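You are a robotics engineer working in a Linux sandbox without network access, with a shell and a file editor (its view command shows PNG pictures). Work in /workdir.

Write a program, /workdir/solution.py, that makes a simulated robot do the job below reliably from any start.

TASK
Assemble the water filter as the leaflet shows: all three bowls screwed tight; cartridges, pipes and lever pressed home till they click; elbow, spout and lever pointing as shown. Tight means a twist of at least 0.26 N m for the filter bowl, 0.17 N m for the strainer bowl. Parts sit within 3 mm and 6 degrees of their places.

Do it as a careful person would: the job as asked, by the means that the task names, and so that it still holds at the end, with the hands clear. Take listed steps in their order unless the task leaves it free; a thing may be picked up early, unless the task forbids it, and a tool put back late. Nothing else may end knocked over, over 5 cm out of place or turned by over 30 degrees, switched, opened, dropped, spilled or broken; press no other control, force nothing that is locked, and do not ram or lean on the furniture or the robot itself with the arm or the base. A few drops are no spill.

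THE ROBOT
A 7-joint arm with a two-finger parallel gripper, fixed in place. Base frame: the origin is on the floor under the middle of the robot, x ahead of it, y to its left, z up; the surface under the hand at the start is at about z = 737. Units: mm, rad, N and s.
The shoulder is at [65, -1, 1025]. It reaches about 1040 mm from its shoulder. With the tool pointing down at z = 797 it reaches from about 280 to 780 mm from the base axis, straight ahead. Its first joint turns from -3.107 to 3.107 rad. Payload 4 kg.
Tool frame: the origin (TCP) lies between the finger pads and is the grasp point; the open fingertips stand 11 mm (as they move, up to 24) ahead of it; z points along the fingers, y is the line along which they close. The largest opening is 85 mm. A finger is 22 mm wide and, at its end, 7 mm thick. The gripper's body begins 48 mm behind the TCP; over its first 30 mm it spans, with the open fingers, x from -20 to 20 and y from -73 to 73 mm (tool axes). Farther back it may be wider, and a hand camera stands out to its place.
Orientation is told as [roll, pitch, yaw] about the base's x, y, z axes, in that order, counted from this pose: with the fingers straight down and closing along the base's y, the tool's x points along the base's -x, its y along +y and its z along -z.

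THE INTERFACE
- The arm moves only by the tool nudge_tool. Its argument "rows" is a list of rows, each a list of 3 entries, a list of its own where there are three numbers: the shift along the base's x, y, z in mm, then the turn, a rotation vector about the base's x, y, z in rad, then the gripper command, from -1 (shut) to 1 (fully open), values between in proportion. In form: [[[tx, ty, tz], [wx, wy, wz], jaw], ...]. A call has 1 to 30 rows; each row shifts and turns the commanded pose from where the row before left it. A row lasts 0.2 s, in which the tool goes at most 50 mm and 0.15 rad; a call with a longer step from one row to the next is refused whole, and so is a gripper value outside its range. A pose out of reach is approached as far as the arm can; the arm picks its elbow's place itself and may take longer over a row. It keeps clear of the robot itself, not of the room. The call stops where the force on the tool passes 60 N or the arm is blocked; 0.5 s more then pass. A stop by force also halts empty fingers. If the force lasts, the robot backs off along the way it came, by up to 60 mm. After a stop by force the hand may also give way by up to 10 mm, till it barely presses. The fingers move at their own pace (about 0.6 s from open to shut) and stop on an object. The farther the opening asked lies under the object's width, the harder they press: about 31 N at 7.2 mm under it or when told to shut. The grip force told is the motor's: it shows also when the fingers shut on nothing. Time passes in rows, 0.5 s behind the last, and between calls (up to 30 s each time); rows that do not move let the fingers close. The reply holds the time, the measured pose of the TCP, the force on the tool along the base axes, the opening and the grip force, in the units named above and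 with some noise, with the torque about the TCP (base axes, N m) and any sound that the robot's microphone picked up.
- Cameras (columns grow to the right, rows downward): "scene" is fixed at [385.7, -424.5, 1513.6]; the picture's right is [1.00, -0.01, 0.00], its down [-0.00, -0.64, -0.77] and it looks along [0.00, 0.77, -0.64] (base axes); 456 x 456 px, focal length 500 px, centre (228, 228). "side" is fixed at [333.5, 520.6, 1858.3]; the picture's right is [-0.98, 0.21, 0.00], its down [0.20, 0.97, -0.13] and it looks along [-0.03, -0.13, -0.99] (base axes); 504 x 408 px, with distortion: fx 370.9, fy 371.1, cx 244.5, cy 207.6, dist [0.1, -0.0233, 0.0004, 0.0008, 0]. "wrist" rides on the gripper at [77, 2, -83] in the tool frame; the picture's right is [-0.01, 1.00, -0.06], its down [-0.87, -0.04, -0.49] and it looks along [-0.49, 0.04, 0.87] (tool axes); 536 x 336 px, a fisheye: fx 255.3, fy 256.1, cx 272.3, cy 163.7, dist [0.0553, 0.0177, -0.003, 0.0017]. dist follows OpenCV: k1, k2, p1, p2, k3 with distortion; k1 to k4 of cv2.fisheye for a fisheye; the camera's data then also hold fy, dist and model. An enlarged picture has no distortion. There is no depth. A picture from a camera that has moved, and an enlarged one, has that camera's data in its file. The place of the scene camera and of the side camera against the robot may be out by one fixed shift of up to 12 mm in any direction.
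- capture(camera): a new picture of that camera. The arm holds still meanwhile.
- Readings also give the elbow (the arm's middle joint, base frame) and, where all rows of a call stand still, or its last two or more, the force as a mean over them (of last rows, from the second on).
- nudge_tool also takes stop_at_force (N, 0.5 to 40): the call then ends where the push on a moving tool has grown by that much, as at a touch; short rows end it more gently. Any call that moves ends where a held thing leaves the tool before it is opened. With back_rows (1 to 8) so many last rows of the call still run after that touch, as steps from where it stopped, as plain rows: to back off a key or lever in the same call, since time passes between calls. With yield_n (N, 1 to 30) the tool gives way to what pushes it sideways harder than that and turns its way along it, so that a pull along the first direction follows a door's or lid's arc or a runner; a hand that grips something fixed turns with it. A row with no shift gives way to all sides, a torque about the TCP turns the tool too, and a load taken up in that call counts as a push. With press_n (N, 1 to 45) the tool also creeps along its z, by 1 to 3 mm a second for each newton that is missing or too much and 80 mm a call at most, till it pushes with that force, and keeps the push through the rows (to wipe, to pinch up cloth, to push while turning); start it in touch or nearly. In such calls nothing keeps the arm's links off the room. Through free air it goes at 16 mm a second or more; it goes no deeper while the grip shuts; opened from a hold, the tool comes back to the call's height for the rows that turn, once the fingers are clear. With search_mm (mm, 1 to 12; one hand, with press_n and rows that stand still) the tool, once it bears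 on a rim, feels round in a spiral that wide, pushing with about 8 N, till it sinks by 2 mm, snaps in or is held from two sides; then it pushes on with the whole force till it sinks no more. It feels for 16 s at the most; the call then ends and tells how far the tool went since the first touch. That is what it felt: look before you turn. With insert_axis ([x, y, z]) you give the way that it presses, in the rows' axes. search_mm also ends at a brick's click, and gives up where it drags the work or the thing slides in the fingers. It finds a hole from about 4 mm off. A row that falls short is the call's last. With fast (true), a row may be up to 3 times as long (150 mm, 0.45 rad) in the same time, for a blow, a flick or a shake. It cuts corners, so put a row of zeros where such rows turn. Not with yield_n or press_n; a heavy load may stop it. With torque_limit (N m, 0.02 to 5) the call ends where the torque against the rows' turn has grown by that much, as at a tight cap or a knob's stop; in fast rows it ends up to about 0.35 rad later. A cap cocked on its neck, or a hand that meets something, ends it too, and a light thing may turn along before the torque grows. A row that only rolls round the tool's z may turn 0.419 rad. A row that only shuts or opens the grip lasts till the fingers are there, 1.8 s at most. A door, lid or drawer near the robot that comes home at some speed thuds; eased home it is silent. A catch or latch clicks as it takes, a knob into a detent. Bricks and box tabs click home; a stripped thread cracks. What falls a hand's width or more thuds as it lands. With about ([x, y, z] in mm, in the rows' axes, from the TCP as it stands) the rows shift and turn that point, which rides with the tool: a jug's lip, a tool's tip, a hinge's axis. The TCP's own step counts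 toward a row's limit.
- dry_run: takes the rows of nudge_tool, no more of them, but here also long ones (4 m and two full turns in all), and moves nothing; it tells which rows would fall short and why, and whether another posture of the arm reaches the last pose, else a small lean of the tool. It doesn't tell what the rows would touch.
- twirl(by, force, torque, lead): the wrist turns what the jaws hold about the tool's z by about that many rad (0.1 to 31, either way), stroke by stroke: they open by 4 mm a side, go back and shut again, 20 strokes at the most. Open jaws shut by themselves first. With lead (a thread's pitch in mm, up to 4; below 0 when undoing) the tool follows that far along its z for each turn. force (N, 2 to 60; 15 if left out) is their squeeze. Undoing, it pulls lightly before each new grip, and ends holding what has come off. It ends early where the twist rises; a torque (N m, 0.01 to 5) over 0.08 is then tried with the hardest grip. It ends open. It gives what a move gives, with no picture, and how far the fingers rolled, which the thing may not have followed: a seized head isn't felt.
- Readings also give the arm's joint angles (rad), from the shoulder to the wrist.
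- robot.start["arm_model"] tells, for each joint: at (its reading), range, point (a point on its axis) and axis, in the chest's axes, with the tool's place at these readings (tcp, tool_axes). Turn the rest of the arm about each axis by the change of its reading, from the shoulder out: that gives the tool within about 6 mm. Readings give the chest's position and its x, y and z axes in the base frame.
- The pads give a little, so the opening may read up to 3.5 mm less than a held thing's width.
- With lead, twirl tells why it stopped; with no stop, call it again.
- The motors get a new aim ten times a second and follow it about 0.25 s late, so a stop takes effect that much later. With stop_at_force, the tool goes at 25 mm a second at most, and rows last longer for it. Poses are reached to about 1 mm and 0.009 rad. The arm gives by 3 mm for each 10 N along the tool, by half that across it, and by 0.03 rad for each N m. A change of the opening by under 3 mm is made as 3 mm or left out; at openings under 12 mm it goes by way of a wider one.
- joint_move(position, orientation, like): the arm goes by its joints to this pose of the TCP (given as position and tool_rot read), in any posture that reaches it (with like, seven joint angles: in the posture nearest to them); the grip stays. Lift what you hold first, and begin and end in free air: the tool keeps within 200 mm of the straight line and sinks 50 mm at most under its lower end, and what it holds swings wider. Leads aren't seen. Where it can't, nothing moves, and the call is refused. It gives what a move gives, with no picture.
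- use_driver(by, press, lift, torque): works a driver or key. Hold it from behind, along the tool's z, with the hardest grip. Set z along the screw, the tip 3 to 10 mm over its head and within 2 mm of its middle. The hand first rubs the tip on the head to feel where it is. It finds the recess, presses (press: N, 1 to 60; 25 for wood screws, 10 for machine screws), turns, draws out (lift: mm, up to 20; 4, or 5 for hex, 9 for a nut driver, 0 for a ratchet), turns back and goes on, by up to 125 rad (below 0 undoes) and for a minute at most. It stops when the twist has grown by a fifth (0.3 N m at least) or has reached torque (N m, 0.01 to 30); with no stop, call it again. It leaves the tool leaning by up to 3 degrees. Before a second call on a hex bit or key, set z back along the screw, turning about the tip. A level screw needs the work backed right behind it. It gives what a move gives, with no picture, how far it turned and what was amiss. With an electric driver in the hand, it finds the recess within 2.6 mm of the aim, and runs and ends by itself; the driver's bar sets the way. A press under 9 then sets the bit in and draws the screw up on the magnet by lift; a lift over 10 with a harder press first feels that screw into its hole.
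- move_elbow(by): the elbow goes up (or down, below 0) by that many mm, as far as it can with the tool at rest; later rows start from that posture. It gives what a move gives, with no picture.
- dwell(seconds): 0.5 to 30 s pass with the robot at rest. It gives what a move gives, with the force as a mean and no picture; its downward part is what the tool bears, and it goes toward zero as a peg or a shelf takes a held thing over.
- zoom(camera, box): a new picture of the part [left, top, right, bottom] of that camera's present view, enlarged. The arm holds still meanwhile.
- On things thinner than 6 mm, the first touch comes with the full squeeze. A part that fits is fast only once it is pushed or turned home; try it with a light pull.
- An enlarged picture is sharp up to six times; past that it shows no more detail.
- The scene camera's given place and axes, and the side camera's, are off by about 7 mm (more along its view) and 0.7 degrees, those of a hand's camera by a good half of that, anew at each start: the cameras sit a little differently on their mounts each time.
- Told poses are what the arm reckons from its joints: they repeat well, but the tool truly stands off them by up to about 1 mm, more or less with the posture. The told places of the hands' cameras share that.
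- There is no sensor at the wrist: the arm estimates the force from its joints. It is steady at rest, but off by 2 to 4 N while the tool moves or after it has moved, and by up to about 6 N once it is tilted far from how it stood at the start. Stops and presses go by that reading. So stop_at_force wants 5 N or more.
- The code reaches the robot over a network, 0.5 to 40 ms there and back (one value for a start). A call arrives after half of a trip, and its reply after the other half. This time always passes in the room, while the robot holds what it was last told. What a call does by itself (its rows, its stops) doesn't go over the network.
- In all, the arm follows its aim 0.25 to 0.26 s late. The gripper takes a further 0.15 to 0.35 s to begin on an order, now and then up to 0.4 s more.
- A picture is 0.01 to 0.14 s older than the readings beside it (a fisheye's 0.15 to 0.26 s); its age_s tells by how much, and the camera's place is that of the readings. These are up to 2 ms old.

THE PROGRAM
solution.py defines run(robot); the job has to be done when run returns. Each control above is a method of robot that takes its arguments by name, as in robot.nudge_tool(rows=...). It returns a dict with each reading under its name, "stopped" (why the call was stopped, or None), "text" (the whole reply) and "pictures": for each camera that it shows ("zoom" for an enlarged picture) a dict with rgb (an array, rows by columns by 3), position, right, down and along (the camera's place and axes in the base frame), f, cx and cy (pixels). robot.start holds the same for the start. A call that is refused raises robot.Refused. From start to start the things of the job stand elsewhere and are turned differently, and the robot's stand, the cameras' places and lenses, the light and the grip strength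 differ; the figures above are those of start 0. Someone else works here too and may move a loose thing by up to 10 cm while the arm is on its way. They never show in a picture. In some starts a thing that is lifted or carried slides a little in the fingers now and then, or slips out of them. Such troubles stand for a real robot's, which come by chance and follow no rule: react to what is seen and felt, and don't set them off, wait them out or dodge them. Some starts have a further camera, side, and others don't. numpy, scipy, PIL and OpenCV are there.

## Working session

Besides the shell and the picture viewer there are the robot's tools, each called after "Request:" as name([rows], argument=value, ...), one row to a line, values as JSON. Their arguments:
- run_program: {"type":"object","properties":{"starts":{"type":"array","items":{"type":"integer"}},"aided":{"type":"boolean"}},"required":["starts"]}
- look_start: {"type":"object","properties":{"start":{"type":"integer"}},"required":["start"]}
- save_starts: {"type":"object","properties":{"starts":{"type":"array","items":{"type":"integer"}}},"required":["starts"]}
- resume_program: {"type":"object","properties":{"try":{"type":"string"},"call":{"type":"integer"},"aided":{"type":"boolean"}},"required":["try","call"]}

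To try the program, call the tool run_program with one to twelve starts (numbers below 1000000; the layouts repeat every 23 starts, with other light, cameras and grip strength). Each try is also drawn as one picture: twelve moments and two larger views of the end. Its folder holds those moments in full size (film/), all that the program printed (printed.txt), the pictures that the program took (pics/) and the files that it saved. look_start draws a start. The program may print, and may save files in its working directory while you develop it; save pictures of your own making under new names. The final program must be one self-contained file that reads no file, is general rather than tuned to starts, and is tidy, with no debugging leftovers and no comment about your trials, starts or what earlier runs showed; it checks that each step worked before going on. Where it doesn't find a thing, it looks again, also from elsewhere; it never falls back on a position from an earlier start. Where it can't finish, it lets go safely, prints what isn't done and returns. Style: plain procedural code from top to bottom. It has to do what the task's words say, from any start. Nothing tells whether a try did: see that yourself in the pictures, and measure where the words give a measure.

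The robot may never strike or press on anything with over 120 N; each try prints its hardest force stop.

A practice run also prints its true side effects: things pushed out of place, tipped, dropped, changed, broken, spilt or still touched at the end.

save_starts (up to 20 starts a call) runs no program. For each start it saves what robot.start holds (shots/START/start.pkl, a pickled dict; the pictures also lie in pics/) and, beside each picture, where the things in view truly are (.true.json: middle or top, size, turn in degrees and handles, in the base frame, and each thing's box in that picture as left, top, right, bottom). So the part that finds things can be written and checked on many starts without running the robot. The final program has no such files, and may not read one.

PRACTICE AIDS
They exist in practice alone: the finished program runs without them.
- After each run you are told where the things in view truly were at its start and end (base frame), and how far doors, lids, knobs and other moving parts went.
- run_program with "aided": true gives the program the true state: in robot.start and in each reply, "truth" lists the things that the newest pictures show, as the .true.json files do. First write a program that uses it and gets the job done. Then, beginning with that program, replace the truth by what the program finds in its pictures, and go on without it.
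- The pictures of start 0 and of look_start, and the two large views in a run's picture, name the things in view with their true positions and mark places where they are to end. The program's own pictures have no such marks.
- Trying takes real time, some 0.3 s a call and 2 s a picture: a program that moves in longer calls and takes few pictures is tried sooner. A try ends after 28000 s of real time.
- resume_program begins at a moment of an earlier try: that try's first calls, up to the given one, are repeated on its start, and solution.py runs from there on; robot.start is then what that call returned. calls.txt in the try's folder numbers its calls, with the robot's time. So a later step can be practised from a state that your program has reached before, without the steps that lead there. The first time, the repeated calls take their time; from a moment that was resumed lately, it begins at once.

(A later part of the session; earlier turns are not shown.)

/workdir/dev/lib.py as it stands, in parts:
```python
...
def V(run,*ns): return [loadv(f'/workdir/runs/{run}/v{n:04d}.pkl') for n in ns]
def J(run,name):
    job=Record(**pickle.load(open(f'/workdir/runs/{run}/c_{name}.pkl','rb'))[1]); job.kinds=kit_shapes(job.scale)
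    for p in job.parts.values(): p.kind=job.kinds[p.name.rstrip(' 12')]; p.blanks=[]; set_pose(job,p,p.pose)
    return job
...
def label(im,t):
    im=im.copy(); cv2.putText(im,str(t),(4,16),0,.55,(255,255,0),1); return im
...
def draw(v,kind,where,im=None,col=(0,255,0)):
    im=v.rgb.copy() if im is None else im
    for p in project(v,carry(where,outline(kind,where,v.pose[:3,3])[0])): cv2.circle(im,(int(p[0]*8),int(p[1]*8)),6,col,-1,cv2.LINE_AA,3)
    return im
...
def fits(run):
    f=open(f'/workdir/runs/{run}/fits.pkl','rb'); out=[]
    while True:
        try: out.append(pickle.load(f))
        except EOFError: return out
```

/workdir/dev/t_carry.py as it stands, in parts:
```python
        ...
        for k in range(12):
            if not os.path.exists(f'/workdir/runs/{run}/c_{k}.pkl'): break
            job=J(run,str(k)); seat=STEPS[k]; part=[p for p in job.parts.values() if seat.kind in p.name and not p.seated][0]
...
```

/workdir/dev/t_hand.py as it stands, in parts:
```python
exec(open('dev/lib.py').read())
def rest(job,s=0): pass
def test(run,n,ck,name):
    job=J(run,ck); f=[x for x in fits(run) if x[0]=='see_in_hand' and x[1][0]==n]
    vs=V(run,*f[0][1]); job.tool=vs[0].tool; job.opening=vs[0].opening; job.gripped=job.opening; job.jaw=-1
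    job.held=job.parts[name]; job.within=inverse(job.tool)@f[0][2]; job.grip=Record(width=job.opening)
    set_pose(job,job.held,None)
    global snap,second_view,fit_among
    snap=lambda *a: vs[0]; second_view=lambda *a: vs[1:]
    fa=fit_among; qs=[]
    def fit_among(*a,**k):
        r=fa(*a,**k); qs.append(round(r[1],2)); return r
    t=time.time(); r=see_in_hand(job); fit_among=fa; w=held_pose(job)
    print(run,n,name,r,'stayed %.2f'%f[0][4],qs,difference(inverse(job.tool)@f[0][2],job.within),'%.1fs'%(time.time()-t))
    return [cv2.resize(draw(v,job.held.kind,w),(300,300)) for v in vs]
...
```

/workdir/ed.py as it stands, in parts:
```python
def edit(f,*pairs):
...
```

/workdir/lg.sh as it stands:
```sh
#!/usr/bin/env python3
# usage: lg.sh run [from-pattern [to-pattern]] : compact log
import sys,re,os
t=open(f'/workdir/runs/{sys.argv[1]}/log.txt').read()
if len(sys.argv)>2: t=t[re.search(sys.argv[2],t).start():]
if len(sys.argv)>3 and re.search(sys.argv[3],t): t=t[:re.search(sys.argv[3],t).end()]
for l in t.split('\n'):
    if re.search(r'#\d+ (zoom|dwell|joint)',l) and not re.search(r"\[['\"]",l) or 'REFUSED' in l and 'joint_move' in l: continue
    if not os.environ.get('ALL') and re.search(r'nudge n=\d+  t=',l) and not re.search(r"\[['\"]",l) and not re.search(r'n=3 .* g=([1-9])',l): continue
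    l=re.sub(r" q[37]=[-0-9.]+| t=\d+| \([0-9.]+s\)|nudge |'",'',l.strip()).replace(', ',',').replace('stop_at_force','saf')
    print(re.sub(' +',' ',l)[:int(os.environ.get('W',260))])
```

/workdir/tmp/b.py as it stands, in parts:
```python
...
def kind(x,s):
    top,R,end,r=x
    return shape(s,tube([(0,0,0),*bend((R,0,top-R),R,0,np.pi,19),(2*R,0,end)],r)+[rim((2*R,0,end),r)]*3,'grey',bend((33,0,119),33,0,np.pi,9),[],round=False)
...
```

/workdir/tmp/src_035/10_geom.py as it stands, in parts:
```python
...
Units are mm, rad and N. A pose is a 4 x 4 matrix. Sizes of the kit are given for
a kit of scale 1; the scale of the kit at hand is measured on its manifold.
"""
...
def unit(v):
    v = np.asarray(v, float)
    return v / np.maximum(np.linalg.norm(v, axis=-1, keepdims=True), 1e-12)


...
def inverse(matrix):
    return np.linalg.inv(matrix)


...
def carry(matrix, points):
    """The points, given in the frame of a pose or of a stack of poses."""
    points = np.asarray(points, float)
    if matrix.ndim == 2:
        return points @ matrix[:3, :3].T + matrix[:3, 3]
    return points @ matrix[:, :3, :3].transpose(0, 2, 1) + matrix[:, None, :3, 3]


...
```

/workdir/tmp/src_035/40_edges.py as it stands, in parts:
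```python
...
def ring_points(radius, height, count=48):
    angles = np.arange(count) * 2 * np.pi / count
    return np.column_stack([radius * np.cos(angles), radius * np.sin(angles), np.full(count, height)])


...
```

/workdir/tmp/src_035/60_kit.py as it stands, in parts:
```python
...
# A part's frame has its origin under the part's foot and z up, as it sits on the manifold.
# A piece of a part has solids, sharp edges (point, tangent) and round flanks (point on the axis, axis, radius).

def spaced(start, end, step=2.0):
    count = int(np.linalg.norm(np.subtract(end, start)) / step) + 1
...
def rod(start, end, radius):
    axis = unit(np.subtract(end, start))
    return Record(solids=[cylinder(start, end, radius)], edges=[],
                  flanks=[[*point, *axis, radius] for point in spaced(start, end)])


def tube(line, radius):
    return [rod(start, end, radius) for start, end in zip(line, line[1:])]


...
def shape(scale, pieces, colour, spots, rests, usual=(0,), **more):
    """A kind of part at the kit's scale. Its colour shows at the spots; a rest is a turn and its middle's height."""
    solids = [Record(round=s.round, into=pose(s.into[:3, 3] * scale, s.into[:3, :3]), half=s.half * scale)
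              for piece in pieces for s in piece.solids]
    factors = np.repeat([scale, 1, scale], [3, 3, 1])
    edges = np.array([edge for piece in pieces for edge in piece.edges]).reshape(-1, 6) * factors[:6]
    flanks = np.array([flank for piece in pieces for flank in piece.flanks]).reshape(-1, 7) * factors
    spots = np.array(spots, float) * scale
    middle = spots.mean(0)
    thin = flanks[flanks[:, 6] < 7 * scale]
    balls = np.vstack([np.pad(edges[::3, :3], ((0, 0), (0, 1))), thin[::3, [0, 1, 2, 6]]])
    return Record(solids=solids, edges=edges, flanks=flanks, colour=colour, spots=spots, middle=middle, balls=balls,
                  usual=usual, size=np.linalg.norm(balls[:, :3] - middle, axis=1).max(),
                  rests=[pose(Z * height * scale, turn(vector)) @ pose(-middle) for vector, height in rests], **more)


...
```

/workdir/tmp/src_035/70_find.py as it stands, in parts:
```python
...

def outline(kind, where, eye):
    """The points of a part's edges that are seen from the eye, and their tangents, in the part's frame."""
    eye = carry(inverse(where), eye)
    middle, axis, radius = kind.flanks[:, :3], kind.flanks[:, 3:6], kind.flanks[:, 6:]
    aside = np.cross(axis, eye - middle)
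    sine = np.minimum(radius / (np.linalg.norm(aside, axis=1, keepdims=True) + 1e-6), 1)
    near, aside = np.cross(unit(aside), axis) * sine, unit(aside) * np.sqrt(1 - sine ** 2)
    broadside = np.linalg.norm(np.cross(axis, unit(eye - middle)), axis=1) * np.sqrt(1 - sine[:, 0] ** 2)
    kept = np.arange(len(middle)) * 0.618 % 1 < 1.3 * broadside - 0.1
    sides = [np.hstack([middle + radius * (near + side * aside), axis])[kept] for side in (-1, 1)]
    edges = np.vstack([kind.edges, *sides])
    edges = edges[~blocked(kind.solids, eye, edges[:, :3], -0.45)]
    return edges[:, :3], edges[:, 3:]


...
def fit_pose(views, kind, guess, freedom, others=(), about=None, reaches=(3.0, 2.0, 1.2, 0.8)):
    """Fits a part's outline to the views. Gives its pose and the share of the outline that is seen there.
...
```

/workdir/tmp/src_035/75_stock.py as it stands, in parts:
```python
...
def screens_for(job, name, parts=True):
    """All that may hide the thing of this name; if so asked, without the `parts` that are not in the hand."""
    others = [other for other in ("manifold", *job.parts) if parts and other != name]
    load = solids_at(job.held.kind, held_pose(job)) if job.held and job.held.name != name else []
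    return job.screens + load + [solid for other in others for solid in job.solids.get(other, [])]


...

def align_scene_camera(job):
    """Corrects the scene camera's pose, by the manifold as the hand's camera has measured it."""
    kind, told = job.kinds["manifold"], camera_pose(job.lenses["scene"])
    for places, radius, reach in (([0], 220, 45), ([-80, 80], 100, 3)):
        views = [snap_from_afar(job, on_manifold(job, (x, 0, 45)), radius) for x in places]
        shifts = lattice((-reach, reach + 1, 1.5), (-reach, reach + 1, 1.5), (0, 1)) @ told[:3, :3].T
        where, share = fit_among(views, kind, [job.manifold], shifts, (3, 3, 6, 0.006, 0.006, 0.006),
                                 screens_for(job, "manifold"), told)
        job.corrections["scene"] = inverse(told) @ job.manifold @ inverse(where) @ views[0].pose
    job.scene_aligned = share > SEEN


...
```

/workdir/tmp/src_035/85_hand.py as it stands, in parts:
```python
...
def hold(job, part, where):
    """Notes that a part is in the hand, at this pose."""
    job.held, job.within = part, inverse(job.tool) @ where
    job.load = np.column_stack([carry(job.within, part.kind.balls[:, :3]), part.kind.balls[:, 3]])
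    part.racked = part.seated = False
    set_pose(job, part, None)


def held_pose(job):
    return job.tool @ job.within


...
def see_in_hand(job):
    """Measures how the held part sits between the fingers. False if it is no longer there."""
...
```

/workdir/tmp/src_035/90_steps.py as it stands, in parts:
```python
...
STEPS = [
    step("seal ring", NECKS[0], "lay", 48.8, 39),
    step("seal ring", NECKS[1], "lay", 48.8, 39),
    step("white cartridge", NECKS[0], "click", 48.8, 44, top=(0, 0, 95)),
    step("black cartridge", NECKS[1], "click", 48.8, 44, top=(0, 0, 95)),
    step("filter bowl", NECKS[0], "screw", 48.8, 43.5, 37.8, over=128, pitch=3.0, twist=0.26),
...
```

```bash
cd /workdir && cat > tmp/e.py <<'E'
exec(open('ed.py').read())
edit('src/75_stock.py',
("""    for places, radius, reach in (([0], 220, 45), ([-80, 80], 100, 3)):""","""    for places, radius, reach, doubt in (([0], 220, 45, 4), ([-80, 80], 100, 3, 6), ([-80, 80], 100, 0, 10)):"""),
("""shifts, (3, 3, 6, 0.006, 0.006, 0.006),
""","""shifts, np.repeat([1, 0.0012], 3) * doubt,
"""))
edit('src/60_kit.py',
("""# A piece of a part has solids, sharp edges (point, tangent) and round flanks (point on the axis, axis, radius).
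""","""# A piece of a part has solids, sharp edges (point, tangent) and round flanks (point on the axis, axis, radius).
# A bent pipe is a chain of rods, with a kink (point, axis before, axis after, radius) between each two.
"""),
("""    return [rod(start, end, radius) for start, end in zip(line, line[1:])]
""","""    rods, axes = [rod(start, end, radius) for start, end in zip(line, line[1:])], unit(np.diff(line, axis=0))
    for piece, point, before, after in zip(rods, line[1:], axes, axes[1:]):
        piece.kink = [*point, *before, *after, radius]
    return rods
"""),
("""    spots = np.array(spots, float) * scale
""","""    kinks = np.array([piece.kink for piece in pieces if hasattr(piece, "kink")]).reshape(-1, 10)
    kinks[:, [0, 1, 2, 9]] *= scale
    spots = np.array(spots, float) * scale
"""),
("""                  usual=usual, size=""","""                  kinks=kinks, usual=usual, size="""))
edit('src/70_find.py',
("""def outline(kind, where, eye):""",'''def kink_edges(kind, eye):
    """The edges on the outside of a pipe's kinks, which close its outline where a bend is seen end on."""
    middle, before, after, radius = np.split(kind.kinks[:, None], [3, 6, 9], 2)
    sight, circle = unit(eye - middle), ring_points(1, 0, 24)
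    aside = unit(np.cross(sight, before))
    outward = aside * circle[:, :1] + np.cross(sight, aside) * circle[:, 1:2]
    kept = ((outward * before).sum(2) > 1e-6) & ((outward * after).sum(2) < 0)
    return np.concatenate([middle + radius * outward, np.cross(sight, outward)], 2)[kept]


def outline(kind, where, eye):'''),
("np.vstack([kind.edges, *sides])","np.vstack([kind.edges, *sides, kink_edges(kind, eye)])"))
E
python tmp/e.py; grep -n "def unit" -A4 src/10_geom.py; grep -n "def lattice" -A4 src/10_geom.py; cat dev/t_hand.py | head -40; cat > dev/x14.py <<'E'
# replay see_in_hand offline with and without kink edges
exec(open('dev/lib.py').read())
_k=kink_edges
def replay(job,name,vs,guess):
    global snap,second_view,rest
    snap=lambda *a:vs[0]; second_view=lambda *a:vs[1:]; rest=lambda *a:None
    job.tool=vs[0].tool; job.opening=job.gripped=vs[0].opening; job.grip=Record(width=12)
    hold(job,job.parts[name],guess); see_in_hand(job); w=held_pose(job)
    return np.append(carry(inverse(guess),w[:3,3]),100*fit_pose(vs,job.held.kind,w,(.1,.1,.1,.001,.001,.001),screens_for(job,name))[1]),w
ims=[]
for d in sorted(sum([glob.glob(f'runs/{r}*') for r in sys.argv[2:]],[])):
    run=os.path.basename(d); k=int(sys.argv[1]); name=STEPS[k].kind
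    if not os.path.exists(d+f'/c_{k}.pkl'): continue
    F=fits(run); job=J(run,k); n=pickle.load(open(d+f'/c_{k}.pkl','rb'))[0]
    s=[f for f in F if f[0]=='see_in_hand' and f[1][0]>n and len(f[1])==2]
    if not s: continue
    s=s[0]; vs=V(run,*s[1])
    kink_edges=lambda *a:np.zeros((0,6)); a,_=replay(job,name,vs,s[2])
    kink_edges=_k; b,w=replay(job,name,vs,s[2])
    al=[f for f in F if f[0]=='align_scene_camera'][-1]; av=V(run,*al[1]); told=av[0].told
    for v in av: v.pose=v.told@job.corrections['scene']; v.play=0
    wh,q=fit_pose(av,job.kinds['manifold'],al[2],np.repeat([10,.012],3),screens_for(J(run,0),'manifold'),told)
    vs[1].pose=vs[1].told@inverse(told)@al[2]@inverse(wh)@av[0].pose
    c,w=replay(job,name,vs,s[2])
    print(run,a.round(1),b.round(1),c.round(1),flush=True)
    ims.append(label(cv2.resize(draw(vs[0],job.held.kind,w),(400,400)),run))
ims=ims[:8]; ims+=[ims[0]*0]*(-len(ims)%4)
Image.fromarray(np.vstack([np.hstack(ims[k:k+4]) for k in range(0,len(ims),4)])).save(f'tmp/a{sys.argv[1]}.png')
E
(timeout 550 python dev/x14.py 11 035 033 025_start38 > tmp/x13a.txt 2>&1 &  timeout 550 python dev/x14.py 8 035 > tmp/x13b.txt 2>&1; wait); cat tmp/x13a.txt tmp/x13b.txt | sed -E 's/ +/ /g; s/_start/_/'
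```

```text
23:def unit(v):
24-    v = np.asarray(v, float)
25-    return v / np.maximum(np.linalg.norm(v, axis=-1, keepdims=True), 1e-12)
26-
27-
52:def lattice(*ranges):
53-    """All combinations of the values of some ranges, one to a row."""
54-    values = [np.arange(*limits, dtype=float) for limits in ranges]
55-    return np.stack(np.meshgrid(*values, indexing="ij"), -1).reshape(-1, len(ranges))
56-
exec(open('dev/lib.py').read())
def rest(job,s=0): pass
def test(run,n,ck,name):
    job=J(run,ck); f=[x for x in fits(run) if x[0]=='see_in_hand' and x[1][0]==n]
    vs=V(run,*f[0][1]); job.tool=vs[0].tool; job.opening=vs[0].opening; job.gripped=job.opening; job.jaw=-1
    job.held=job.parts[name]; job.within=inverse(job.tool)@f[0][2]; job.grip=Record(width=job.opening)
    set_pose(job,job.held,None)
    global snap,second_view,fit_among
    snap=lambda *a: vs[0]; second_view=lambda *a: vs[1:]
    fa=fit_among; qs=[]
    def fit_among(*a,**k):
        r=fa(*a,**k); qs.append(round(r[1],2)); return r
    t=time.time(); r=see_in_hand(job); fit_among=fa; w=held_pose(job)
    print(run,n,name,r,'stayed %.2f'%f[0][4],qs,difference(inverse(job.tool)@f[0][2],job.within),'%.1fs'%(time.time()-t))
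    return [cv2.resize(draw(v,job.held.kind,w),(300,300)) for v in vs]
ims=[]
for a in [('025_start36',249,4,'filter bowl 1'),('025_start36',258,4,'filter bowl 1'),('025_start36',295,4,'filter bowl 1'),('020_start47',606,9,'inlet elbow'),('020_start48',806,11,'curved spout'),('020_start52',737,9,'inlet elbow')]:
    ims+=test(*a)
Image.fromarray(np.vstack([np.hstack(ims[k:k+4]) for k in range(0,12,4)])).save('tmp/a.png')
025_38 [ 5.9 -2.1 8.1 70.7] [ 5.8 -2.1 8.1 69.3] [-0. 0.9 0.2 77.8]
033_71 [ 0.3 0.5 0.1 78.1] [ 0.3 0.5 0.2 78.6] [ 0.3 0.5 0.1 78.2]
033_72 [ 3.6 0.2 -0.7 74.7] [ 3.2 0.2 -0.9 73. ] [ 2.6 0.6 -2.1 75.3]
033_74 [ 0.6 -0.5 0.2 85.2] [ 0.6 -0.5 0.4 85.4] [ 0.6 -0.5 0.4 85.9]
033_76 [ 0.5 -0.1 0. 82.6] [ 0.5 -0.1 0. 82.8] [ 0.5 -0.1 0.1 81.7]
033_78 [ 2.7 0.1 -4.2 79.1] [-0.3 -0.2 -0.1 70.9] [-0.3 -0.1 -0.1 72.6]
033_79 [ 0. 0.1 -0.1 78.7] [ 0.1 0. 0. 79.7] [ 0.1 0. 0. 79.3]
033_80 [-3.5 0.2 -0.3 75.9] [-3.9 0.1 -0.5 71.4] [-4. 0.2 -0.4 71.9]
033_81 [ 0.2 -0.4 -0. 81.9] [ 0.2 -0.4 -0.1 80.9] [ 0.2 -0.4 -0.1 81.1]
033_82 [ 0.1 0.2 0. 84.8] [ 0.1 0.2 0.1 84.6] [ 0.2 0.1 -0. 85.1]
035_73 [ 1.9 0. 2.9 74.2] [ 1.4 0.1 3.1 72.3] [ 0. 0.4 0. 75. ]
035_75 [ 3.7 0.3 -1.1 82.3] [ 4. 0.3 -1.2 79.7] [ 1.1 -0.4 2.2 79.2]
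035_77 [ 0.7 0.1 0.1 72.8] [ 0.7 0.1 0.1 72.8] [ 0.7 0.2 0.2 74.7]
035_83 [-0.1 0. -0.1 64.4] [-0.1 0. -0.1 65.4] [ 0.2 0. -0. 76.4]
035_84 [ 0.1 0.9 0.5 73.7] [ 0. 0.8 0.5 74.4] [-0.5 0.6 0.2 67.9]
035_85 [ -9.9 -0.5 -12. 84.7] [ -9.9 -0.5 -12. 81.7] [-0.6 -0.1 -0. 82.8]
035_86 [-0.5 0.2 0. 84.3] [-0.5 0.2 0. 84.2] [-0.5 0.2 0.1 84.4]
035_87 [-0.2 -0.3 0.1 80.3] [-0.3 -0.3 0. 79.3] [-0.5 0.4 -0.1 79.9]
035_88 [ 0.3 -0.1 0.1 78. ] [ 0.3 -0.2 0.1 77.3] [ 0.3 -0.2 0.2 80.7]
035_89 [ 0.8 0.1 0.1 78.3] [ 0.6 0.1 0.3 76.4] [ 0.5 0.2 0.5 81.6]
035_90 [ 0.4 -0.3 0.5 81.1] [ 0.4 -0.3 0.5 81.2] [ 0.4 -0.3 0.6 79.6]
035_91 [-0.1 -0.2 -0.1 79.9] [-0.3 -0.2 -0.1 79.7] [-0.1 -0. -0.1 80.4]
035_73 [-0.1 0.3 -0.1 84.4] [-0.1 0.3 -0.1 84.6] [-0.2 0.2 -0.1 87.8]
035_75 [ 1.1 -0.4 0.6 85.5] [ 1.1 -0.4 0.6 84.1] [ 1.1 -0.4 0.7 87.2]
035_77 [ 0.6 0.2 7.9 88.9] [ 0.8 0.2 7.4 88.9] [ 0.7 0.2 7.7 88.9]
035_83 [ 0.1 0.3 0.3 83.5] [ 0.1 0.3 0.3 83.8] [ 0.1 -0. 0.3 88.1]
035_84 [-0.2 0.1 0.4 88. ] [-0.2 0.1 0.4 88.1] [-0.2 0.1 0.4 87. ]
035_85 [-0.2 -0.2 0.5 82.3] [-0.2 -0.2 0.4 83.1] [-0.2 -0.3 0.4 87. ]
035_86 [ 0. 0.4 0.2 86.5] [ 0. 0.4 0.1 86.1] [ 0. 0.4 0.1 86. ]
035_87 [ 0.5 0.2 0.4 86.4] [ 0.5 0.2 0.4 86.4] [ 0.5 0.1 0.3 86. ]
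035_88 [ 0.1 -0.5 0.2 86.1] [ 0.1 -0.5 0.1 84.6] [ 0.1 -0.4 0.2 89. ]
035_89 [ 0.2 0.3 0.1 86.2] [ 0.1 0.3 -0. 85.6] [ 0. 0.3 0.2 87.4]
035_90 [-0.4 0.5 0.2 90.3] [-0.4 0.5 0.2 89.4] [-0.4 0.5 0.2 89.9]
035_91 [-0.2 0.4 0.3 93.7] [-0.2 0.4 0.2 93.4] [-0.2 0.5 0.2 94.4]
```

View /workdir/tmp/a11.png

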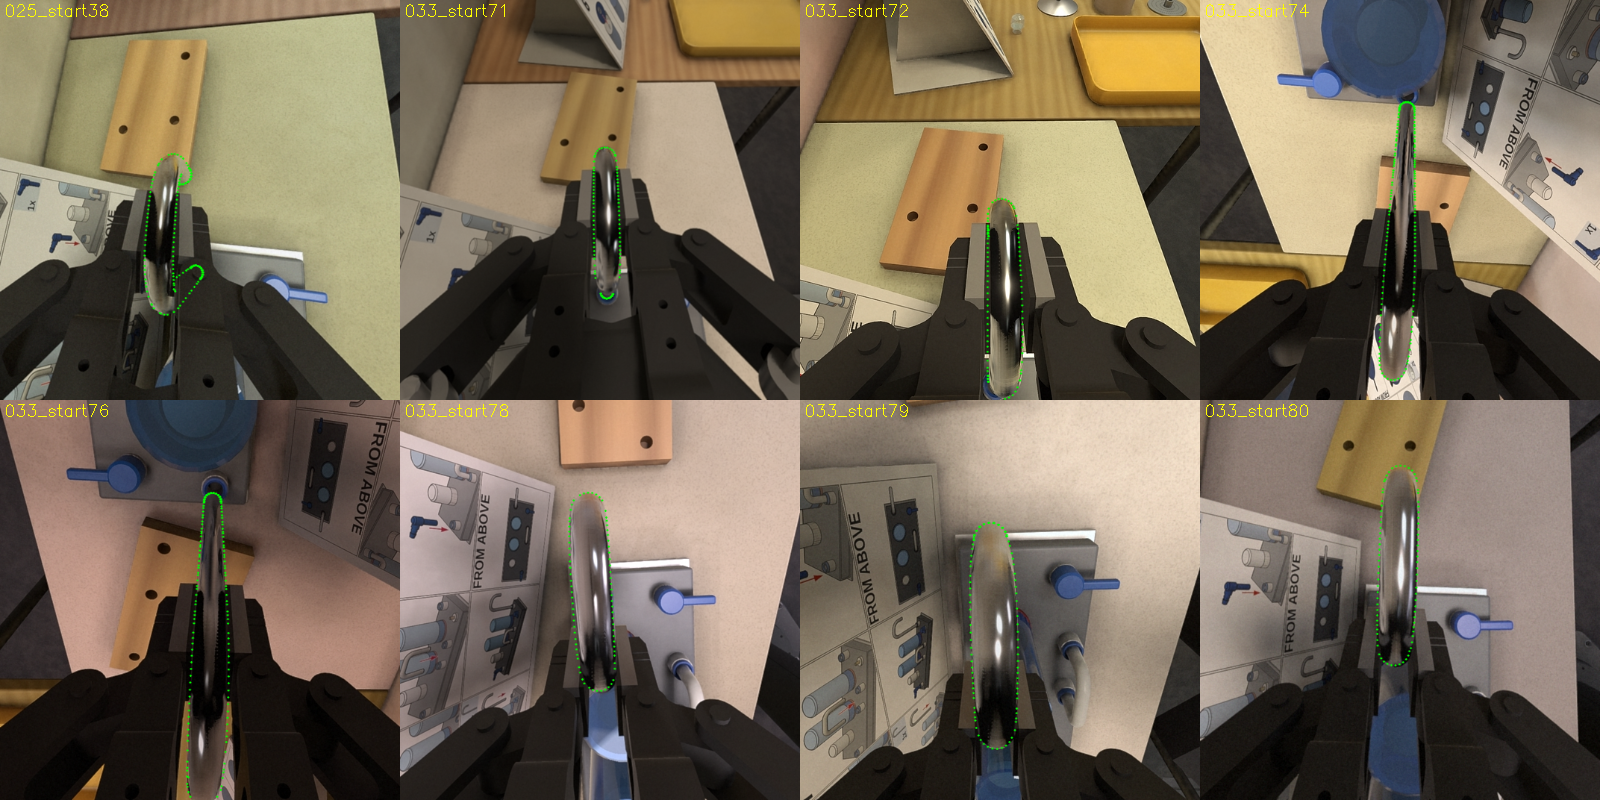

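```bash
cd /workdir; for r in 033_start72 033_start80 035_start75 025_start38; do echo == $r; W=120 ./lg.sh $r 'checkpoint 11' 'STEP 11' | grep -E "see_in_hand|put_on|press|search" | head -14; done
```

```text
== 033_start72
fit see_in_hand v[787,788] q=0.63 d=[0.6 0.4 0. ] rot=[0.0,-0.0,-0.0]
fit see_in_hand v[787,788] q=0.74 d=[ 0.9 -0.5 -0.4] rot=[-0.02,-0.02,0.0]
fit see_in_hand v[797,798] q=0.77 d=[-0.1 0.2 0.1] rot=[-0.0,0.0,0.0]
fit see_in_hand v[797,798] q=0.78 d=[-0.2 0.3 0.1] rot=[-0.0,0.0,0.0]
> put_on_seat True foot [ 0.3 -0.1 36.7] @803
fit see_in_hand v[823,824] q=0.81 d=[0.2 0.2 0.1] rot=[-0.0,0.0,0.0]
fit see_in_hand v[823,824] q=0.81 d=[0.2 0.2 0.3] rot=[0.0,0.0,0.0]
> press True @827
> point_and_press curved spout True @829
== 033_start80
fit see_in_hand v[756,757] q=0.60 d=[-0.1 0.2 -0.4] rot=[0.0,0.0,0.0]
fit see_in_hand v[756,757] q=0.76 d=[ 1.7 -1.6 -1.3] rot=[0.04,0.04,0.0]
fit see_in_hand v[760,761] q=0.75 d=[-0. 0. -0.] rot=[0.0,-0.0,0.0]
fit see_in_hand v[760,761] q=0.74 d=[-0. 0. 0.1] rot=[0.0,0.0,0.0]
> put_on_seat True foot [ 0.7 -0.1 36.8] @766
> press True @769
== 035_start75
fit see_in_hand v[922,923] q=0.66 d=[ 0.2 0.2 -0.1] rot=[-0.0,0.0,0.0]
fit see_in_hand v[922,923] q=0.83 d=[ 2.7 -2. -1. ] rot=[-0.0,-0.0,0.0]
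> put_on_seat True foot [ 2.4 0. 36.3] @928
> press True @932
== 025_start38
fit see_in_hand v[711,712] q=0.55 d=[0.3 0.2 0. ] rot=[0.01,-0.01,0.01]
fit see_in_hand v[711,712] q=0.70 d=[ 3.2 -4.2 5.2] rot=[0.01,-0.0,0.04]
fit see_in_hand v[715,716] q=0.66 d=[-0.1 -0.1 0. ] rot=[-0.0,0.0,0.0]
fit see_in_hand v[715,716] q=0.71 d=[-0.2 5.3 -6.9] rot=[0.01,-0.01,0.08]
fit see_in_hand v[719,720] q=0.65 d=[ 0. 0.3 -0.1] rot=[0.0,-0.0,-0.01]
fit see_in_hand v[719,720] q=0.66 d=[-0.1 0.3 -0. ] rot=[-0.0,-0.0,-0.0]
> put_on_seat True foot [-0.1 -0.3 36.8] @725
fit see_in_hand v[745,746] q=0.64 d=[ 0.1 -0.1 -0.1] rot=[0.0,-0.0,-0.01]
fit see_in_hand v[745,746] q=0.79 d=[ 0.4 -0.4 2.2] rot=[0.02,0.01,-0.0]
> press True @750
> point_and_press curved spout True @752
```

```bash
cd /workdir && for d in runs/02[0157]_start* runs/03[35]_start*; do grep -a -B2 -E "^ *> press +False" $d/log.txt | grep -a "stop_at_force" | sed -E "s/^ */$(basename $d) /; s/q3=.*q7=[-0-9.]+//; s/M=\[[^]]*\]//" | cut -c1-170; done; python dev/story.py 035 | sed -E 's/T\([^)]*\) ?//g' | grep -A3 "==" | grep -v "^--" | grep -v -E "^ *2 " | cut -c1-260
```

```text
020_start47 #228 nudge n=23 {'stop_at_force': 40.0} t=470 p=[445.3, 290.0, 803.3] F=[-1.4, -2.0, -1.3]  w=33.1 g=55.4  ["stopped in row 23: the force on the tool changed 
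020_start48 #698 nudge n=8 {'stop_at_force': 10.57} t=1588 p=[533.2, 286.2, 806.1] F=[-0.4, -2.3, 2.7]  w=24.8 g=35.6  ["stopped in row 8: the force on the tool changed b
020_start55 #873 nudge n=8 {'stop_at_force': 7.800000000000004} t=2059 p=[622.9, 114.8, 951.8] F=[-3.1, 0.9, 2.9]  w=0.0 g=32.1  ["stopped in row 6: the force on the tool
020_start56 #168 nudge n=22 {'stop_at_force': 40.0} t=346 p=[405.3, 299.6, 805.2] F=[-3.2, 0.1, 4.4]  w=31.6 g=58.0  ["stopped in row 22: the force on the tool changed by
021_start13 #732 nudge n=8 {'stop_at_force': 14.21} t=1746 p=[620.1, 104.4, 807.4] F=[-3.4, 0.4, 4.1]  w=22.8 g=32.9  ["stopped in row 8: the force on the tool changed by
021_start18 #956 nudge n=8 {'stop_at_force': 6.82} t=2020 p=[496.4, 122.4, 802.3] F=[-4.1, -4.4, 1.0]  w=22.8 g=67.0  ["stopped in row 5: the force on the tool changed by
025_start32 #205 nudge n=8 {'stop_at_force': 5.0} t=443 p=[542.1, 155.0, 809.6] F=[-3.5, -3.3, 4.1]  w=31.2 g=34.0  ["stopped in row 7: the force on the tool changed by a
025_start33 #178 nudge n=22 {'stop_at_force': 40.0} t=360 p=[405.1, 300.0, 804.5] F=[-0.3, 0.0, -0.6]  w=31.6 g=57.3  ["stopped in row 22: the force on the tool changed b
025_start43 #720 nudge n=8 {'stop_at_force': 9.330000000000005} t=1652 p=[530.0, 245.4, 795.3] F=[-2.5, -2.1, 4.4]  w=24.8 g=31.8  ["stopped in row 6: the force on the to
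027_start64 #206 nudge n=22 {'stop_at_force': 40.0} t=421 p=[498.0, 190.2, 804.9] F=[-2.6, 1.9, 3.2]  w=30.8 g=28.6  ["stopped in row 22: the force on the tool changed by
027_start65 #871 nudge n=8 {'stop_at_force': 9.319999999999997} t=2007 p=[517.7, 176.9, 807.4] F=[-0.1, -0.3, -0.1]  w=25.1 g=87.9  ["stopped in row 6: the force on the t
033_start72 #217 nudge n=8 {'stop_at_force': 5.0} t=419 p=[561.6, 289.3, 816.8] F=[-3.2, -3.6, 0.2]  w=32.0 g=33.9  ["stopped in row 6: the force on the tool changed by a
033_start73 #802 nudge n=8 {'stop_at_force': 24.82} t=1813 p=[370.4, 327.9, 815.2] F=[-0.1, 0.3, 24.7]  w=16.8 g=32.5   (6.1s)
033_start73 #857 nudge n=8 {'stop_at_force': 24.44} t=1918 p=[538.4, 157.3, 794.6] F=[0.1, -1.1, 29.0]  w=22.4 g=44.9   (8.7s)
033_start73 #881 nudge n=8 {'stop_at_force': 26.05} t=1987 p=[538.0, 156.6, 795.2] F=[-2.5, 1.4, 30.1]  w=22.4 g=44.1   (7.9s)
033_start73 #905 nudge n=8 {'stop_at_force': 25.5} t=2056 p=[538.0, 156.3, 795.1] F=[-1.4, -0.3, 30.8]  w=22.4 g=43.7   (8.0s)
033_start73 #929 nudge n=8 {'stop_at_force': 24.410000000000004} t=2126 p=[537.7, 156.7, 794.9] F=[0.5, -0.3, 31.9]  w=22.4 g=43.8   (8.2s)
033_start73 #953 nudge n=8 {'stop_at_force': 27.610000000000003} t=2195 p=[538.3, 156.5, 795.2] F=[-1.6, -0.2, 31.1]  w=22.4 g=44.1   (8.9s)
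033_start73 #981 nudge n=8 {'stop_at_force': 25.589999999999996} t=2266 p=[538.2, 157.7, 794.6] F=[1.3, -0.4, 29.6]  w=22.0 g=42.9   (8.8s)
033_start73 #1005 nudge n=8 {'stop_at_force': 24.87} t=2335 p=[537.7, 155.9, 794.9] F=[-1.1, 2.2, 31.4]  w=22.4 g=44.2   (8.6s)
033_start73 #1029 nudge n=8 {'stop_at_force': 26.109999999999996} t=2404 p=[538.0, 157.2, 795.0] F=[-1.7, -0.3, 29.6]  w=22.4 g=44.0   (8.4s)
033_start73 #1053 nudge n=8 {'stop_at_force': 26.360000000000003} t=2473 p=[537.7, 156.5, 794.8] F=[-0.5, 0.6, 31.3]  w=22.4 g=44.1   (7.1s)
033_start73 #1077 nudge n=8 {'stop_at_force': 24.509999999999998} t=2542 p=[537.7, 156.5, 795.0] F=[-1.6, 1.3, 31.1]  w=22.4 g=44.0   (9.1s)
033_start73 #1101 nudge n=8 {'stop_at_force': 27.020000000000003} t=2611 p=[537.9, 156.9, 795.1] F=[-0.1, 0.9, 29.0]  w=22.4 g=44.0   (6.5s)
033_start73 #1125 nudge n=8 {'stop_at_force': 26.31} t=2680 p=[537.9, 157.0, 794.9] F=[-0.4, 0.4, 31.2]  w=22.4 g=43.5   (8.2s)
033_start73 #1149 nudge n=8 {'stop_at_force': 26.48} t=2748 p=[537.3, 156.6, 794.7] F=[0.5, 1.3, 28.3]  w=22.4 g=44.0   (7.5s)
033_start73 #1173 nudge n=8 {'stop_at_force': 25.42} t=2817 p=[537.6, 156.5, 795.1] F=[-0.8, -0.6, 28.6]  w=22.4 g=43.5   (5.2s)
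033_start78 #215 nudge n=8 {'stop_at_force': 14.780000000000001} t=441 p=[546.6, 154.3, 809.8] F=[-0.5, -1.8, 0.4]  w=31.3 g=68.7  ["stopped in row 8: the force on the to
033_start79 #173 nudge n=22 {'stop_at_force': 40.0} t=351 p=[405.0, 300.2, 804.6] F=[-4.3, -0.9, 6.6]  w=31.4 g=56.4  ["stopped in row 22: the force on the tool changed b
035_start85 #913 nudge n=19 {'stop_at_force': 40.0} t=2103 p=[321.4, 296.3, 935.7] F=[-1.7, -0.3, 1.8]  w=11.9 g=64.9  ["stopped in row 19: the force on the tool changed 
== 035_start73
0 ok @54  P0.3 o- E33.3/0
1 ok @106  P0.4 o- E44.6/22 P0.8 put E33.1/0
== 035_start75
0 ok @54  P0.1 o2 E44.0/21 P0.4 put E33.1/0
1 ok @135  P0.1 o2 E43.9/22 P0.6 put E33.1/0
== 035_start77
0 ok @54  P0.3 o- E44.7/22 P0.6 lost E43.4/20 P0.4 put E33.2/0
1 ok @168  P0.2 o- E42.7/21 P0.4 lost E43.3/20 P0.3 lost E33.1/0
== 035_start83
0 ok @54  P0.3 o1 E43.0/19 P0.4 lost E33.3/0
1 ok @130  P0.3 o- E43.3/21 P1.5 lost E42.9/19 P0.9 lost E43.9/22 P1.0 lost E42.8/19 P0.9 lost E33.2/0
== 035_start84
0 ok @53  P0.3 o- E44.4/22 P0.4 put E33.3/0
1 ok @133  P0.2 o8 E! E! i P0.7 put E33.1/0
== 035_start85
0 ok @55  P0.3 o- E44.6/23 P0.9 put E33.2/0
1 ok @138  P0.1 o- E! E! i P1.1 put E33.2/0
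== 035_start86
0 ok @54  P0.2 o1 E43.1/20 P0.4 put E33.2/0
1 ok @136  P0.3 o- E! E! i p1.7 lay P1.9 lost E! E! P0.3 put E33.2/0
== 035_start87
0 ok @54  P0.3 o1 E! E! P0.9 put E! E! P0.6 put E45.1/23 P1.0 lost E45.9/22 P0.9 put E! E! P1.8 lost i P1.1 o- E43.2/20 P0.3 lost E43.5/21 P0.7 lost E42.9/18 P0.7 put E33.3/0
1 FAIL @493  P1.8 lost P1.7 lost P1.7 lost P1.7 lost P1.7 lost P1.7 lost P1.7 lost P2.0 lost P1.7 lost P1.7 lost P1.7 lost P1.7 lost P1.7 lost P1.7 lost P1.7 lost P1.7 lost P2.1 lost P1.8 lost
8 ok @961  P0.2 put pressT E33.0/0
== 035_start88
0 ok @54  P0.1 o- E43.7/21 P0.8 put E33.1/0
1 ok @133  P0.2 o3 E45.9/21 P0.8 put E33.1/0
== 035_start89
0 ok @53  P0.1 o3 E45.8/21 P0.9 lost E41.9/18 P0.4 lost E32.9/0
1 ok @151  P0.1 o- E43.5/20 P0.3 lost E33.0/0
== 035_start90
0 ok @54  P0.2 o- E44.0/21 P0.8 lost E43.1/18 P0.6 lost E43.2/18 P0.5 lost E33.1/0
1 ok @187  P0.2 lost E! E! i P0.2 lost P0.2 put E33.1/0
== 035_start91
0 ok @53  P0.1 o1 E44.0/19 P0.7 lost E41.6/17 P0.6 lost E33.1/0
1 ok @151  P0.3 o8 E! E! i P1.1 put E33.2/0
```

```bash
cd /workdir && cat src/80_grip.py
```

```text
# ---------------------------------------------------------------- choosing grips

def grips_at(points, closing, width, tilts, depths, cost=0.0, rolls=(0 * Z,), corners=()):
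    """Rows of point, approach, closing line, width, depth, offset and cost.

    The tilt counts from the part's -z, else its -x. The point lies a depth behind the middle of the fingertips, or as
    far inside one of their `corners`, which lets tilted fingers reach a part that lies low. On a round piece, the
    grips are also turned by the `rolls`.
    """
    first = -X if closing[2] > 0.5 else -Z
    bites = [(depth, 0) for depth in depths] + [(depth, side * (11 - depth)) for depth in corners for side in (-1, 1)]
    axes = [(turn(roll) @ turn(closing * np.radians(tilt)) @ first, turn(roll) @ closing,
             abs(tilt) / 200 + np.linalg.norm(roll)) for roll in rolls for tilt in tilts]
    return [[*point, *approach, *(line * side), width, depth, offset,
             cost + skew + (max(depths) - depth + abs(offset) / 3) / 12 + 0.4 * max(4 - depth, 0)]
            for point in points for approach, line, skew in axes for depth, offset in bites for side in (-1, 1)]


def grip_table(name):
    fan, both_ways = range(0, 181, 15), range(-180, 180, 15)
    slight, full = np.c_[[0, -0.22, 0.22, -0.44, 0.44]], np.c_[[0, -0.25, 0.25, -0.6, 0.6, -1.1, 1.1, 1.57]]
    if "ring" in name:
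        return (grips_at([Z * 2], Y, 56.2, [0, 12, 24, 45, 70], [1, 2, 3, 4])
                + grips_at([(0, 24.1, 2)], Y, 8, [-15, 0, 15], [1, 2, 3, 4], 1.5, slight * X, [1.5]))
    if "cartridge" in name:
        return grips_at([Z * 22, Z * 48, Z * 62, Z * 76], Y, 31.2, fan, [5, 9, 13])
    if "filter bowl" in name:
        return grips_at([Z * 30, Z * 54, Z * 70, Z * 86], Y, 53.4, fan, [10, 17])
    if "strainer bowl" in name:
        return grips_at([Z * 30, Z * 40], Y, 36.6, fan, [6, 10, 14]) + grips_at([Z * 27], Z, 54, [0], [8], 1.0)
    if "gauze" in name:
        return (grips_at([Z * 14, Z * 32], Y, 19.6, fan, [4, 7], corners=[5])
                + grips_at([Z * 22], Z, 44, [0], [2, 5], 1.0, corners=[5]))
    if "link" in name:
        return (grips_at([Z * 56], Y, 12, range(-45, 46, 15), [6, 9])
                + grips_at([Z * 36], X, 68, both_ways, [4], 1.0, corners=[3])
                + grips_at([Z * 56], Z, 12, both_ways, [4], 1.0, full * X, [3])
                + grips_at([(-28, 0, 25), (28, 0, 25)], X, 12, both_ways, [4], 2.0, full * Z, [3]))
    if "elbow" in name:
        return (grips_at([Z * 46], Y, 18, range(-45, 46, 15), [9], 0.0, slight * Z)
                + grips_at([(14.1, 0, 46)], X, 46.2, both_ways, [4.5, 6], 0.3, slight[:3] * Z / 2, [4.5, 6])
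                + grips_at([Z * 12, Z * 24], X, 11.6, both_ways, [3, 4.5], 0.8, full * Z, [3])
                + grips_at([(29, 0, 46)], Z, 10.6, both_ways, [3, 5], 0.8, full * X, [4]))
    if "lever" in name:
        return (grips_at([Z * 12], Y, 23.8, both_ways, [3, 7], 0.0, np.outer(range(-4, 5), Z / 4))
                + grips_at([(13.9, 0, 16)], X, 51.6, both_ways, [3, 8], 1.0, slight[:3] * Z, [2.5, 5])
                + grips_at([Z * 10.5], Z, 21, both_ways, [3, 7], 2.0))
    return (grips_at([(2, 0, 122)], Y, 12, range(-30, 46, 15), [14])
            + grips_at([(8.8, 0, 141)], Y, 12, range(-15, 91, 15), [11], 0.5)
            + grips_at([(36, 0, 150)], Y, 12, range(-60, 61, 15), [8], 1.5, slight * X)
            + grips_at([Z * 50, Z * 100], X, 12, both_ways, [4], 3.0, full * Z, [3])
            + grips_at([(36, 0, 150)], Z, 12, both_ways, [4], 3.0, slight * X, [3]))


def clears_part(job, kind, hold, opening):
    """Whether the hand, at a pose in a part's frame, is clear of that part."""
    balls = np.vstack([hand_balls(job, opening), finger_balls(opening)])
    return min((distance_to(solid, carry(hold, balls[:, :3])) - balls[:, 3]).min() for solid in kind.solids) > 1


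def grips_of(job, part):
    """The grips of a part. `hold` is the tool's pose in the part's frame, `point` lies between the pads."""
    if not hasattr(part.kind, "grips"):
        part.kind.grips = []
        for row in np.array(grip_table(part.name)):
            point, approach, closing, width = row[:3] * job.scale, row[3:6], row[6:9], row[9] * job.scale
            depth, offset, cost = row[10:]
            axes = frame(approach, np.cross(closing, approach))
            hold = pose(point, axes) @ pose((offset, 0, depth - fingertip(width)))
            if clears_part(job, part.kind, hold, width + 4):
                part.kind.grips.append(Record(hold=hold, point=point, width=width, cost=cost, askew=None))
    return part.kind.grips


def grips_for_corner(job, part):
    """More grips for a part in a tight place: at finer tilts, and begun askew, so that the fingers turn it straight."""
    grips, up = [], part.pose[2, :3]
    for grip in grips_of(job, part):
        if part.kind.round or grip.hold[:3, 2] @ up < -0.7 and abs(grip.hold[:3, 1] @ up) < 0.55:
            skews = (-5, 6) if grip.width < 14 and abs(up[2]) < 0.5 else (0, 1)
            for tilt, skew in lattice((-1, 2), skews) * [0.087, 0.14]:
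                hold = turned_about(grip.hold, grip.point, grip.hold[:3, 1] * tilt)
                askew = Record(hold=turned_about(hold, grip.point, up * skew), cost=grip.cost + 3 * abs(skew),
                               width=grip.width / np.cos(skew) + 22 * np.tan(abs(skew)))
                if clears_part(job, part.kind, askew.hold, askew.width + 8):
                    grips.append(Record(hold=hold, point=grip.point, width=grip.width, cost=grip.cost, askew=askew))
    return grips


def way_out(tools):
    """The steepest way up that keeps to the plane between the fingers."""
    return unit(Z - tools[..., :3, 1] * tools[..., 2:3, 1])


def pose_costs(job, part, tools, width, leeway=0.0):
    """How awkward each tool pose is for taking or leaving a part; infinite where it can't be done.

    With `leeway`, the hand may come that many mm nearer to things.
    """
    costs = np.full(len(tools), np.inf)
    opening = min(width + 9, FULL_OPENING)
    fingers, hand = np.vstack([finger_balls(width), finger_balls(opening)]), hand_balls(job, opening)
    lowest = carry(tools, fingers[:, :3])[..., 2].min(1) - job.level
    left = np.flatnonzero((tools[:, 2, 2] < 0.1) & (np.abs(tools[:, 2, 1]) < 0.55) & (lowest > -0.2 - min(leeway, 1.1)))
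    if not len(left):
        return costs
    joints, slack = joints_for(job.arm, tools[left])
    total = 2 * np.maximum(0.45 - slack, 0) + np.maximum(np.abs(joints[:, 6]) - 2.2, 0) + 2 * np.abs(tools[left, 2, 1])
    total += np.maximum(1.0 - lowest[left], 0)
    clear = (slack > max(0.08 - 0.02 * leeway, 0.03)) & (forearm_gaps(job, joints) > 10 - 2 * leeway)
    for rise in (0, 60, 20, 40):
        left, total = left[clear], total[clear]
        if not len(left):
            return costs
        raised = tools[left]
        raised[:, :3, 3] += way_out(raised) * rise
        near = gaps_of(job, fingers, raised, (part.name, "table"))
        far = gaps_of(job, hand, raised, (part.name,))
        total += 0.25 * np.maximum(1 - near / 8, 0) + 0.4 * np.maximum(1 - far / 22, 0) ** 2
        total += np.maximum(1.5 - near, 0) + 0.5 * np.maximum(4 - far, 0)
        slack = joints_for(job.arm, raised)[1]
        clear = (near > 0.3 - leeway) & (far > 1 - leeway) & (slack > max(0.06 - 0.02 * leeway, 0.02))
    balls = np.vstack([fingers, hand])
    for solid in job.clutter:
        total += np.clip(-(distance_to(solid, carry(tools[left], balls[:, :3])) - balls[:, 3]).min(1) / 8, 0, 4)
    costs[left[clear]] = total[clear]
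    return costs


def grip_costs(job, part, grips, poses, extra=0.0, leeway=0.0):
    """For each of some poses of a part and each grip, the cost of having the hand there."""
    costs = np.zeros((len(poses), len(grips)))
    widths = np.array([grip.width for grip in grips])
    for width in set(widths):
        tools = np.array(poses)[:, None] @ np.array([grip.hold for grip in grips])[widths == width]
        some = pose_costs(job, part, tools.reshape(-1, 4, 4), width, leeway)
        costs[:, widths == width] = some.reshape(len(poses), -1)
    return costs + np.reshape(extra, (-1, 1)) + np.array([grip.cost for grip in grips]) / 2


def likenesses(part, where):
    """The poses that can't be told from this one."""
    return spins(where, 24 if part.kind.round else 1)


def free_spots(job, part):
    """Three places on the worktop, at an easy reach, where a part may be laid down."""
    points = carry(job.worktop, lattice(*zip(job.extent[0] + 65, job.extent[1] - 65, (15, 15)), (4, 5)))
    solids = [solid for name, solids in job.solids.items() if name not in ("table", part.name) for solid in solids]
    room = np.min([distance_to(solid, points) for solid in solids], 0)
    merit = np.minimum(room, part.kind.size + 45) - 0.15 * np.abs(np.hypot(points[:, 0], points[:, 1]) - 520)
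    spots = []
    for _ in range(3):
        spots.append(points[merit.argmax()] - 4 * Z)
        merit[np.linalg.norm(points - spots[-1], axis=1) < 90] = -np.inf
    return spots


def lowest_point(kind, poses):
    return (carry(poses, kind.balls[:, :3])[..., 2] - kind.balls[:, 3]).min(-1)


def rests_at(job, part, spot):
    """The poses in which a part may be laid down at a spot, clear of all else."""
    poses = np.array([pose(spot, turn(Z * yaw)) @ lie for lie in part.kind.rests[:2 if part.kind.round else None]
                      for yaw in np.arange(0, 6.2, 7 if part.kind.round and abs(lie[2, 2]) > 0.9 else np.pi / 4)])
    grounded = lowest_point(part.kind, poses) < job.level + 2
    return poses[grounded & (gaps_of(job, part.kind.balls, poses, ("table", part.name)) > 8)]


def best_moves(grips, starts, take, goals, leave, final):
    total = take.min(0) + leave.min(0)
    return [Record(cost=total[k], grip=grips[k], start=starts[take[:, k].argmin()], goal=goals[leave[:, k].argmin()],
                   final=final) for k in np.argsort(total)[:6] if np.isfinite(total[k])]


def plan_moves(job, part, goals, extra=0.0):
    """Ways to take a part to one of some poses, or to a rest from where that is easier; the best first.

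    Failing those, or with no goals, ways just to get it out of where it lies.
    """
    grips, starts = grips_of(job, part), likenesses(part, part.pose)
    take = grip_costs(job, part, grips, starts)
    more = grips_for_corner(job, part) if take.min() > 1.8 else []
    for leeway in (0, 3, 7) if more else ():
        costs = grip_costs(job, part, [grip.askew for grip in more], starts, 0.0, leeway)
        best = np.argsort(costs.min(0))[:30]
        grips, take = grips + [more[k] for k in best], np.hstack([take, costs[:, best]])
        if np.isfinite(take.min()):
            break
    leave = np.full((len(goals), len(grips)), np.nan) if goals else np.zeros((1, len(grips)))

    def leaving(taking):
        """The costs at the goals, worked out only for the grips that can be taken."""
        new = np.flatnonzero(np.isfinite(taking.min(0)) & np.isnan(leave[0]))
        if len(new):
            leave[:, new] = grip_costs(job, part, [grips[k] for k in new], goals, extra)
        return np.where(np.isnan(leave), np.inf, leave)

    moves = best_moves(grips, starts, take, goals, leaving(take), True) if goals else []
    for spot in free_spots(job, part):
        if min((move.cost for move in moves), default=np.inf) < 2.6 or np.isinf(take).all():
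            break
        for where in rests_at(job, part, spot):
            between = likenesses(part, where)
            there = grip_costs(job, part, grips, between)
            onward = min((there.min(0) + leaving(there).min(0)).min(), job.chance.uniform(8, 11)) + 1.0
            moves += best_moves(grips, starts, take, between, there + onward, False)[:1]
    moves = moves or best_moves(grips, starts, take, [None], np.zeros((1, len(grips))), False)
    return sorted(moves, key=lambda move: move.cost)


def plan_shove(job, part):
    """The poses of a level push, square or aslant, by which the shut fingertips give a part more room; or None."""
    leans = [turn(side * lean) @ FINGERS_DOWN for side in ring_points(1, 0, 8) for lean in (0.1, 0.4, 0.7)]
    hands = np.array([spun @ pose(-fingertip(0) * Z) for axes in leans for spun in spins(pose(axes=axes), 12)])
    elsewhere, plans = set(job.solids) - {part.name}, []
    for side in bearing(part.pose[:3, 2]) + np.arange(4) * np.pi / 2:
        starts = pose([*part.last[:2], max(part.last[2] - 6, job.level + 4)], turn(Z * side)) @ hands
        for _ in range(60):
            starts[gaps_of(job, finger_balls(0), starts, elsewhere) < 5, :3, 3] -= 2 * heading(side)
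        touches = shifted(starts, 7 * heading(side))
        first = np.where(gaps_of(job, hand_balls(job, 0), touches) > 3, pose_costs(job, part, starts, 0), np.inf)
        for slant in (0, -0.3, 0.3, -0.6, 0.6):
            way = 60 * heading(side + slant)
            path = np.array([shifted(part.pose, way * far) for far in np.linspace(0, 1, 4)])
            room = gaps_of(job, part.kind.balls, path, ("table", part.name))
            if room.min() > room[0] - 3 and carry(inverse(job.worktop), part.last + 3 * way)[1] > job.extent[0][1]:
                costs = first + pose_costs(job, part, shifted(touches, way), 0) + abs(slant) - room[-1] / 5
                k = costs.argmin()
                plans.append(Record(cost=costs[k], poses=(starts[k], touches[k], shifted(touches[k], way))))
    return min((plan for plan in plans if np.isfinite(plan.cost)), key=lambda plan: plan.cost, default=None)
```

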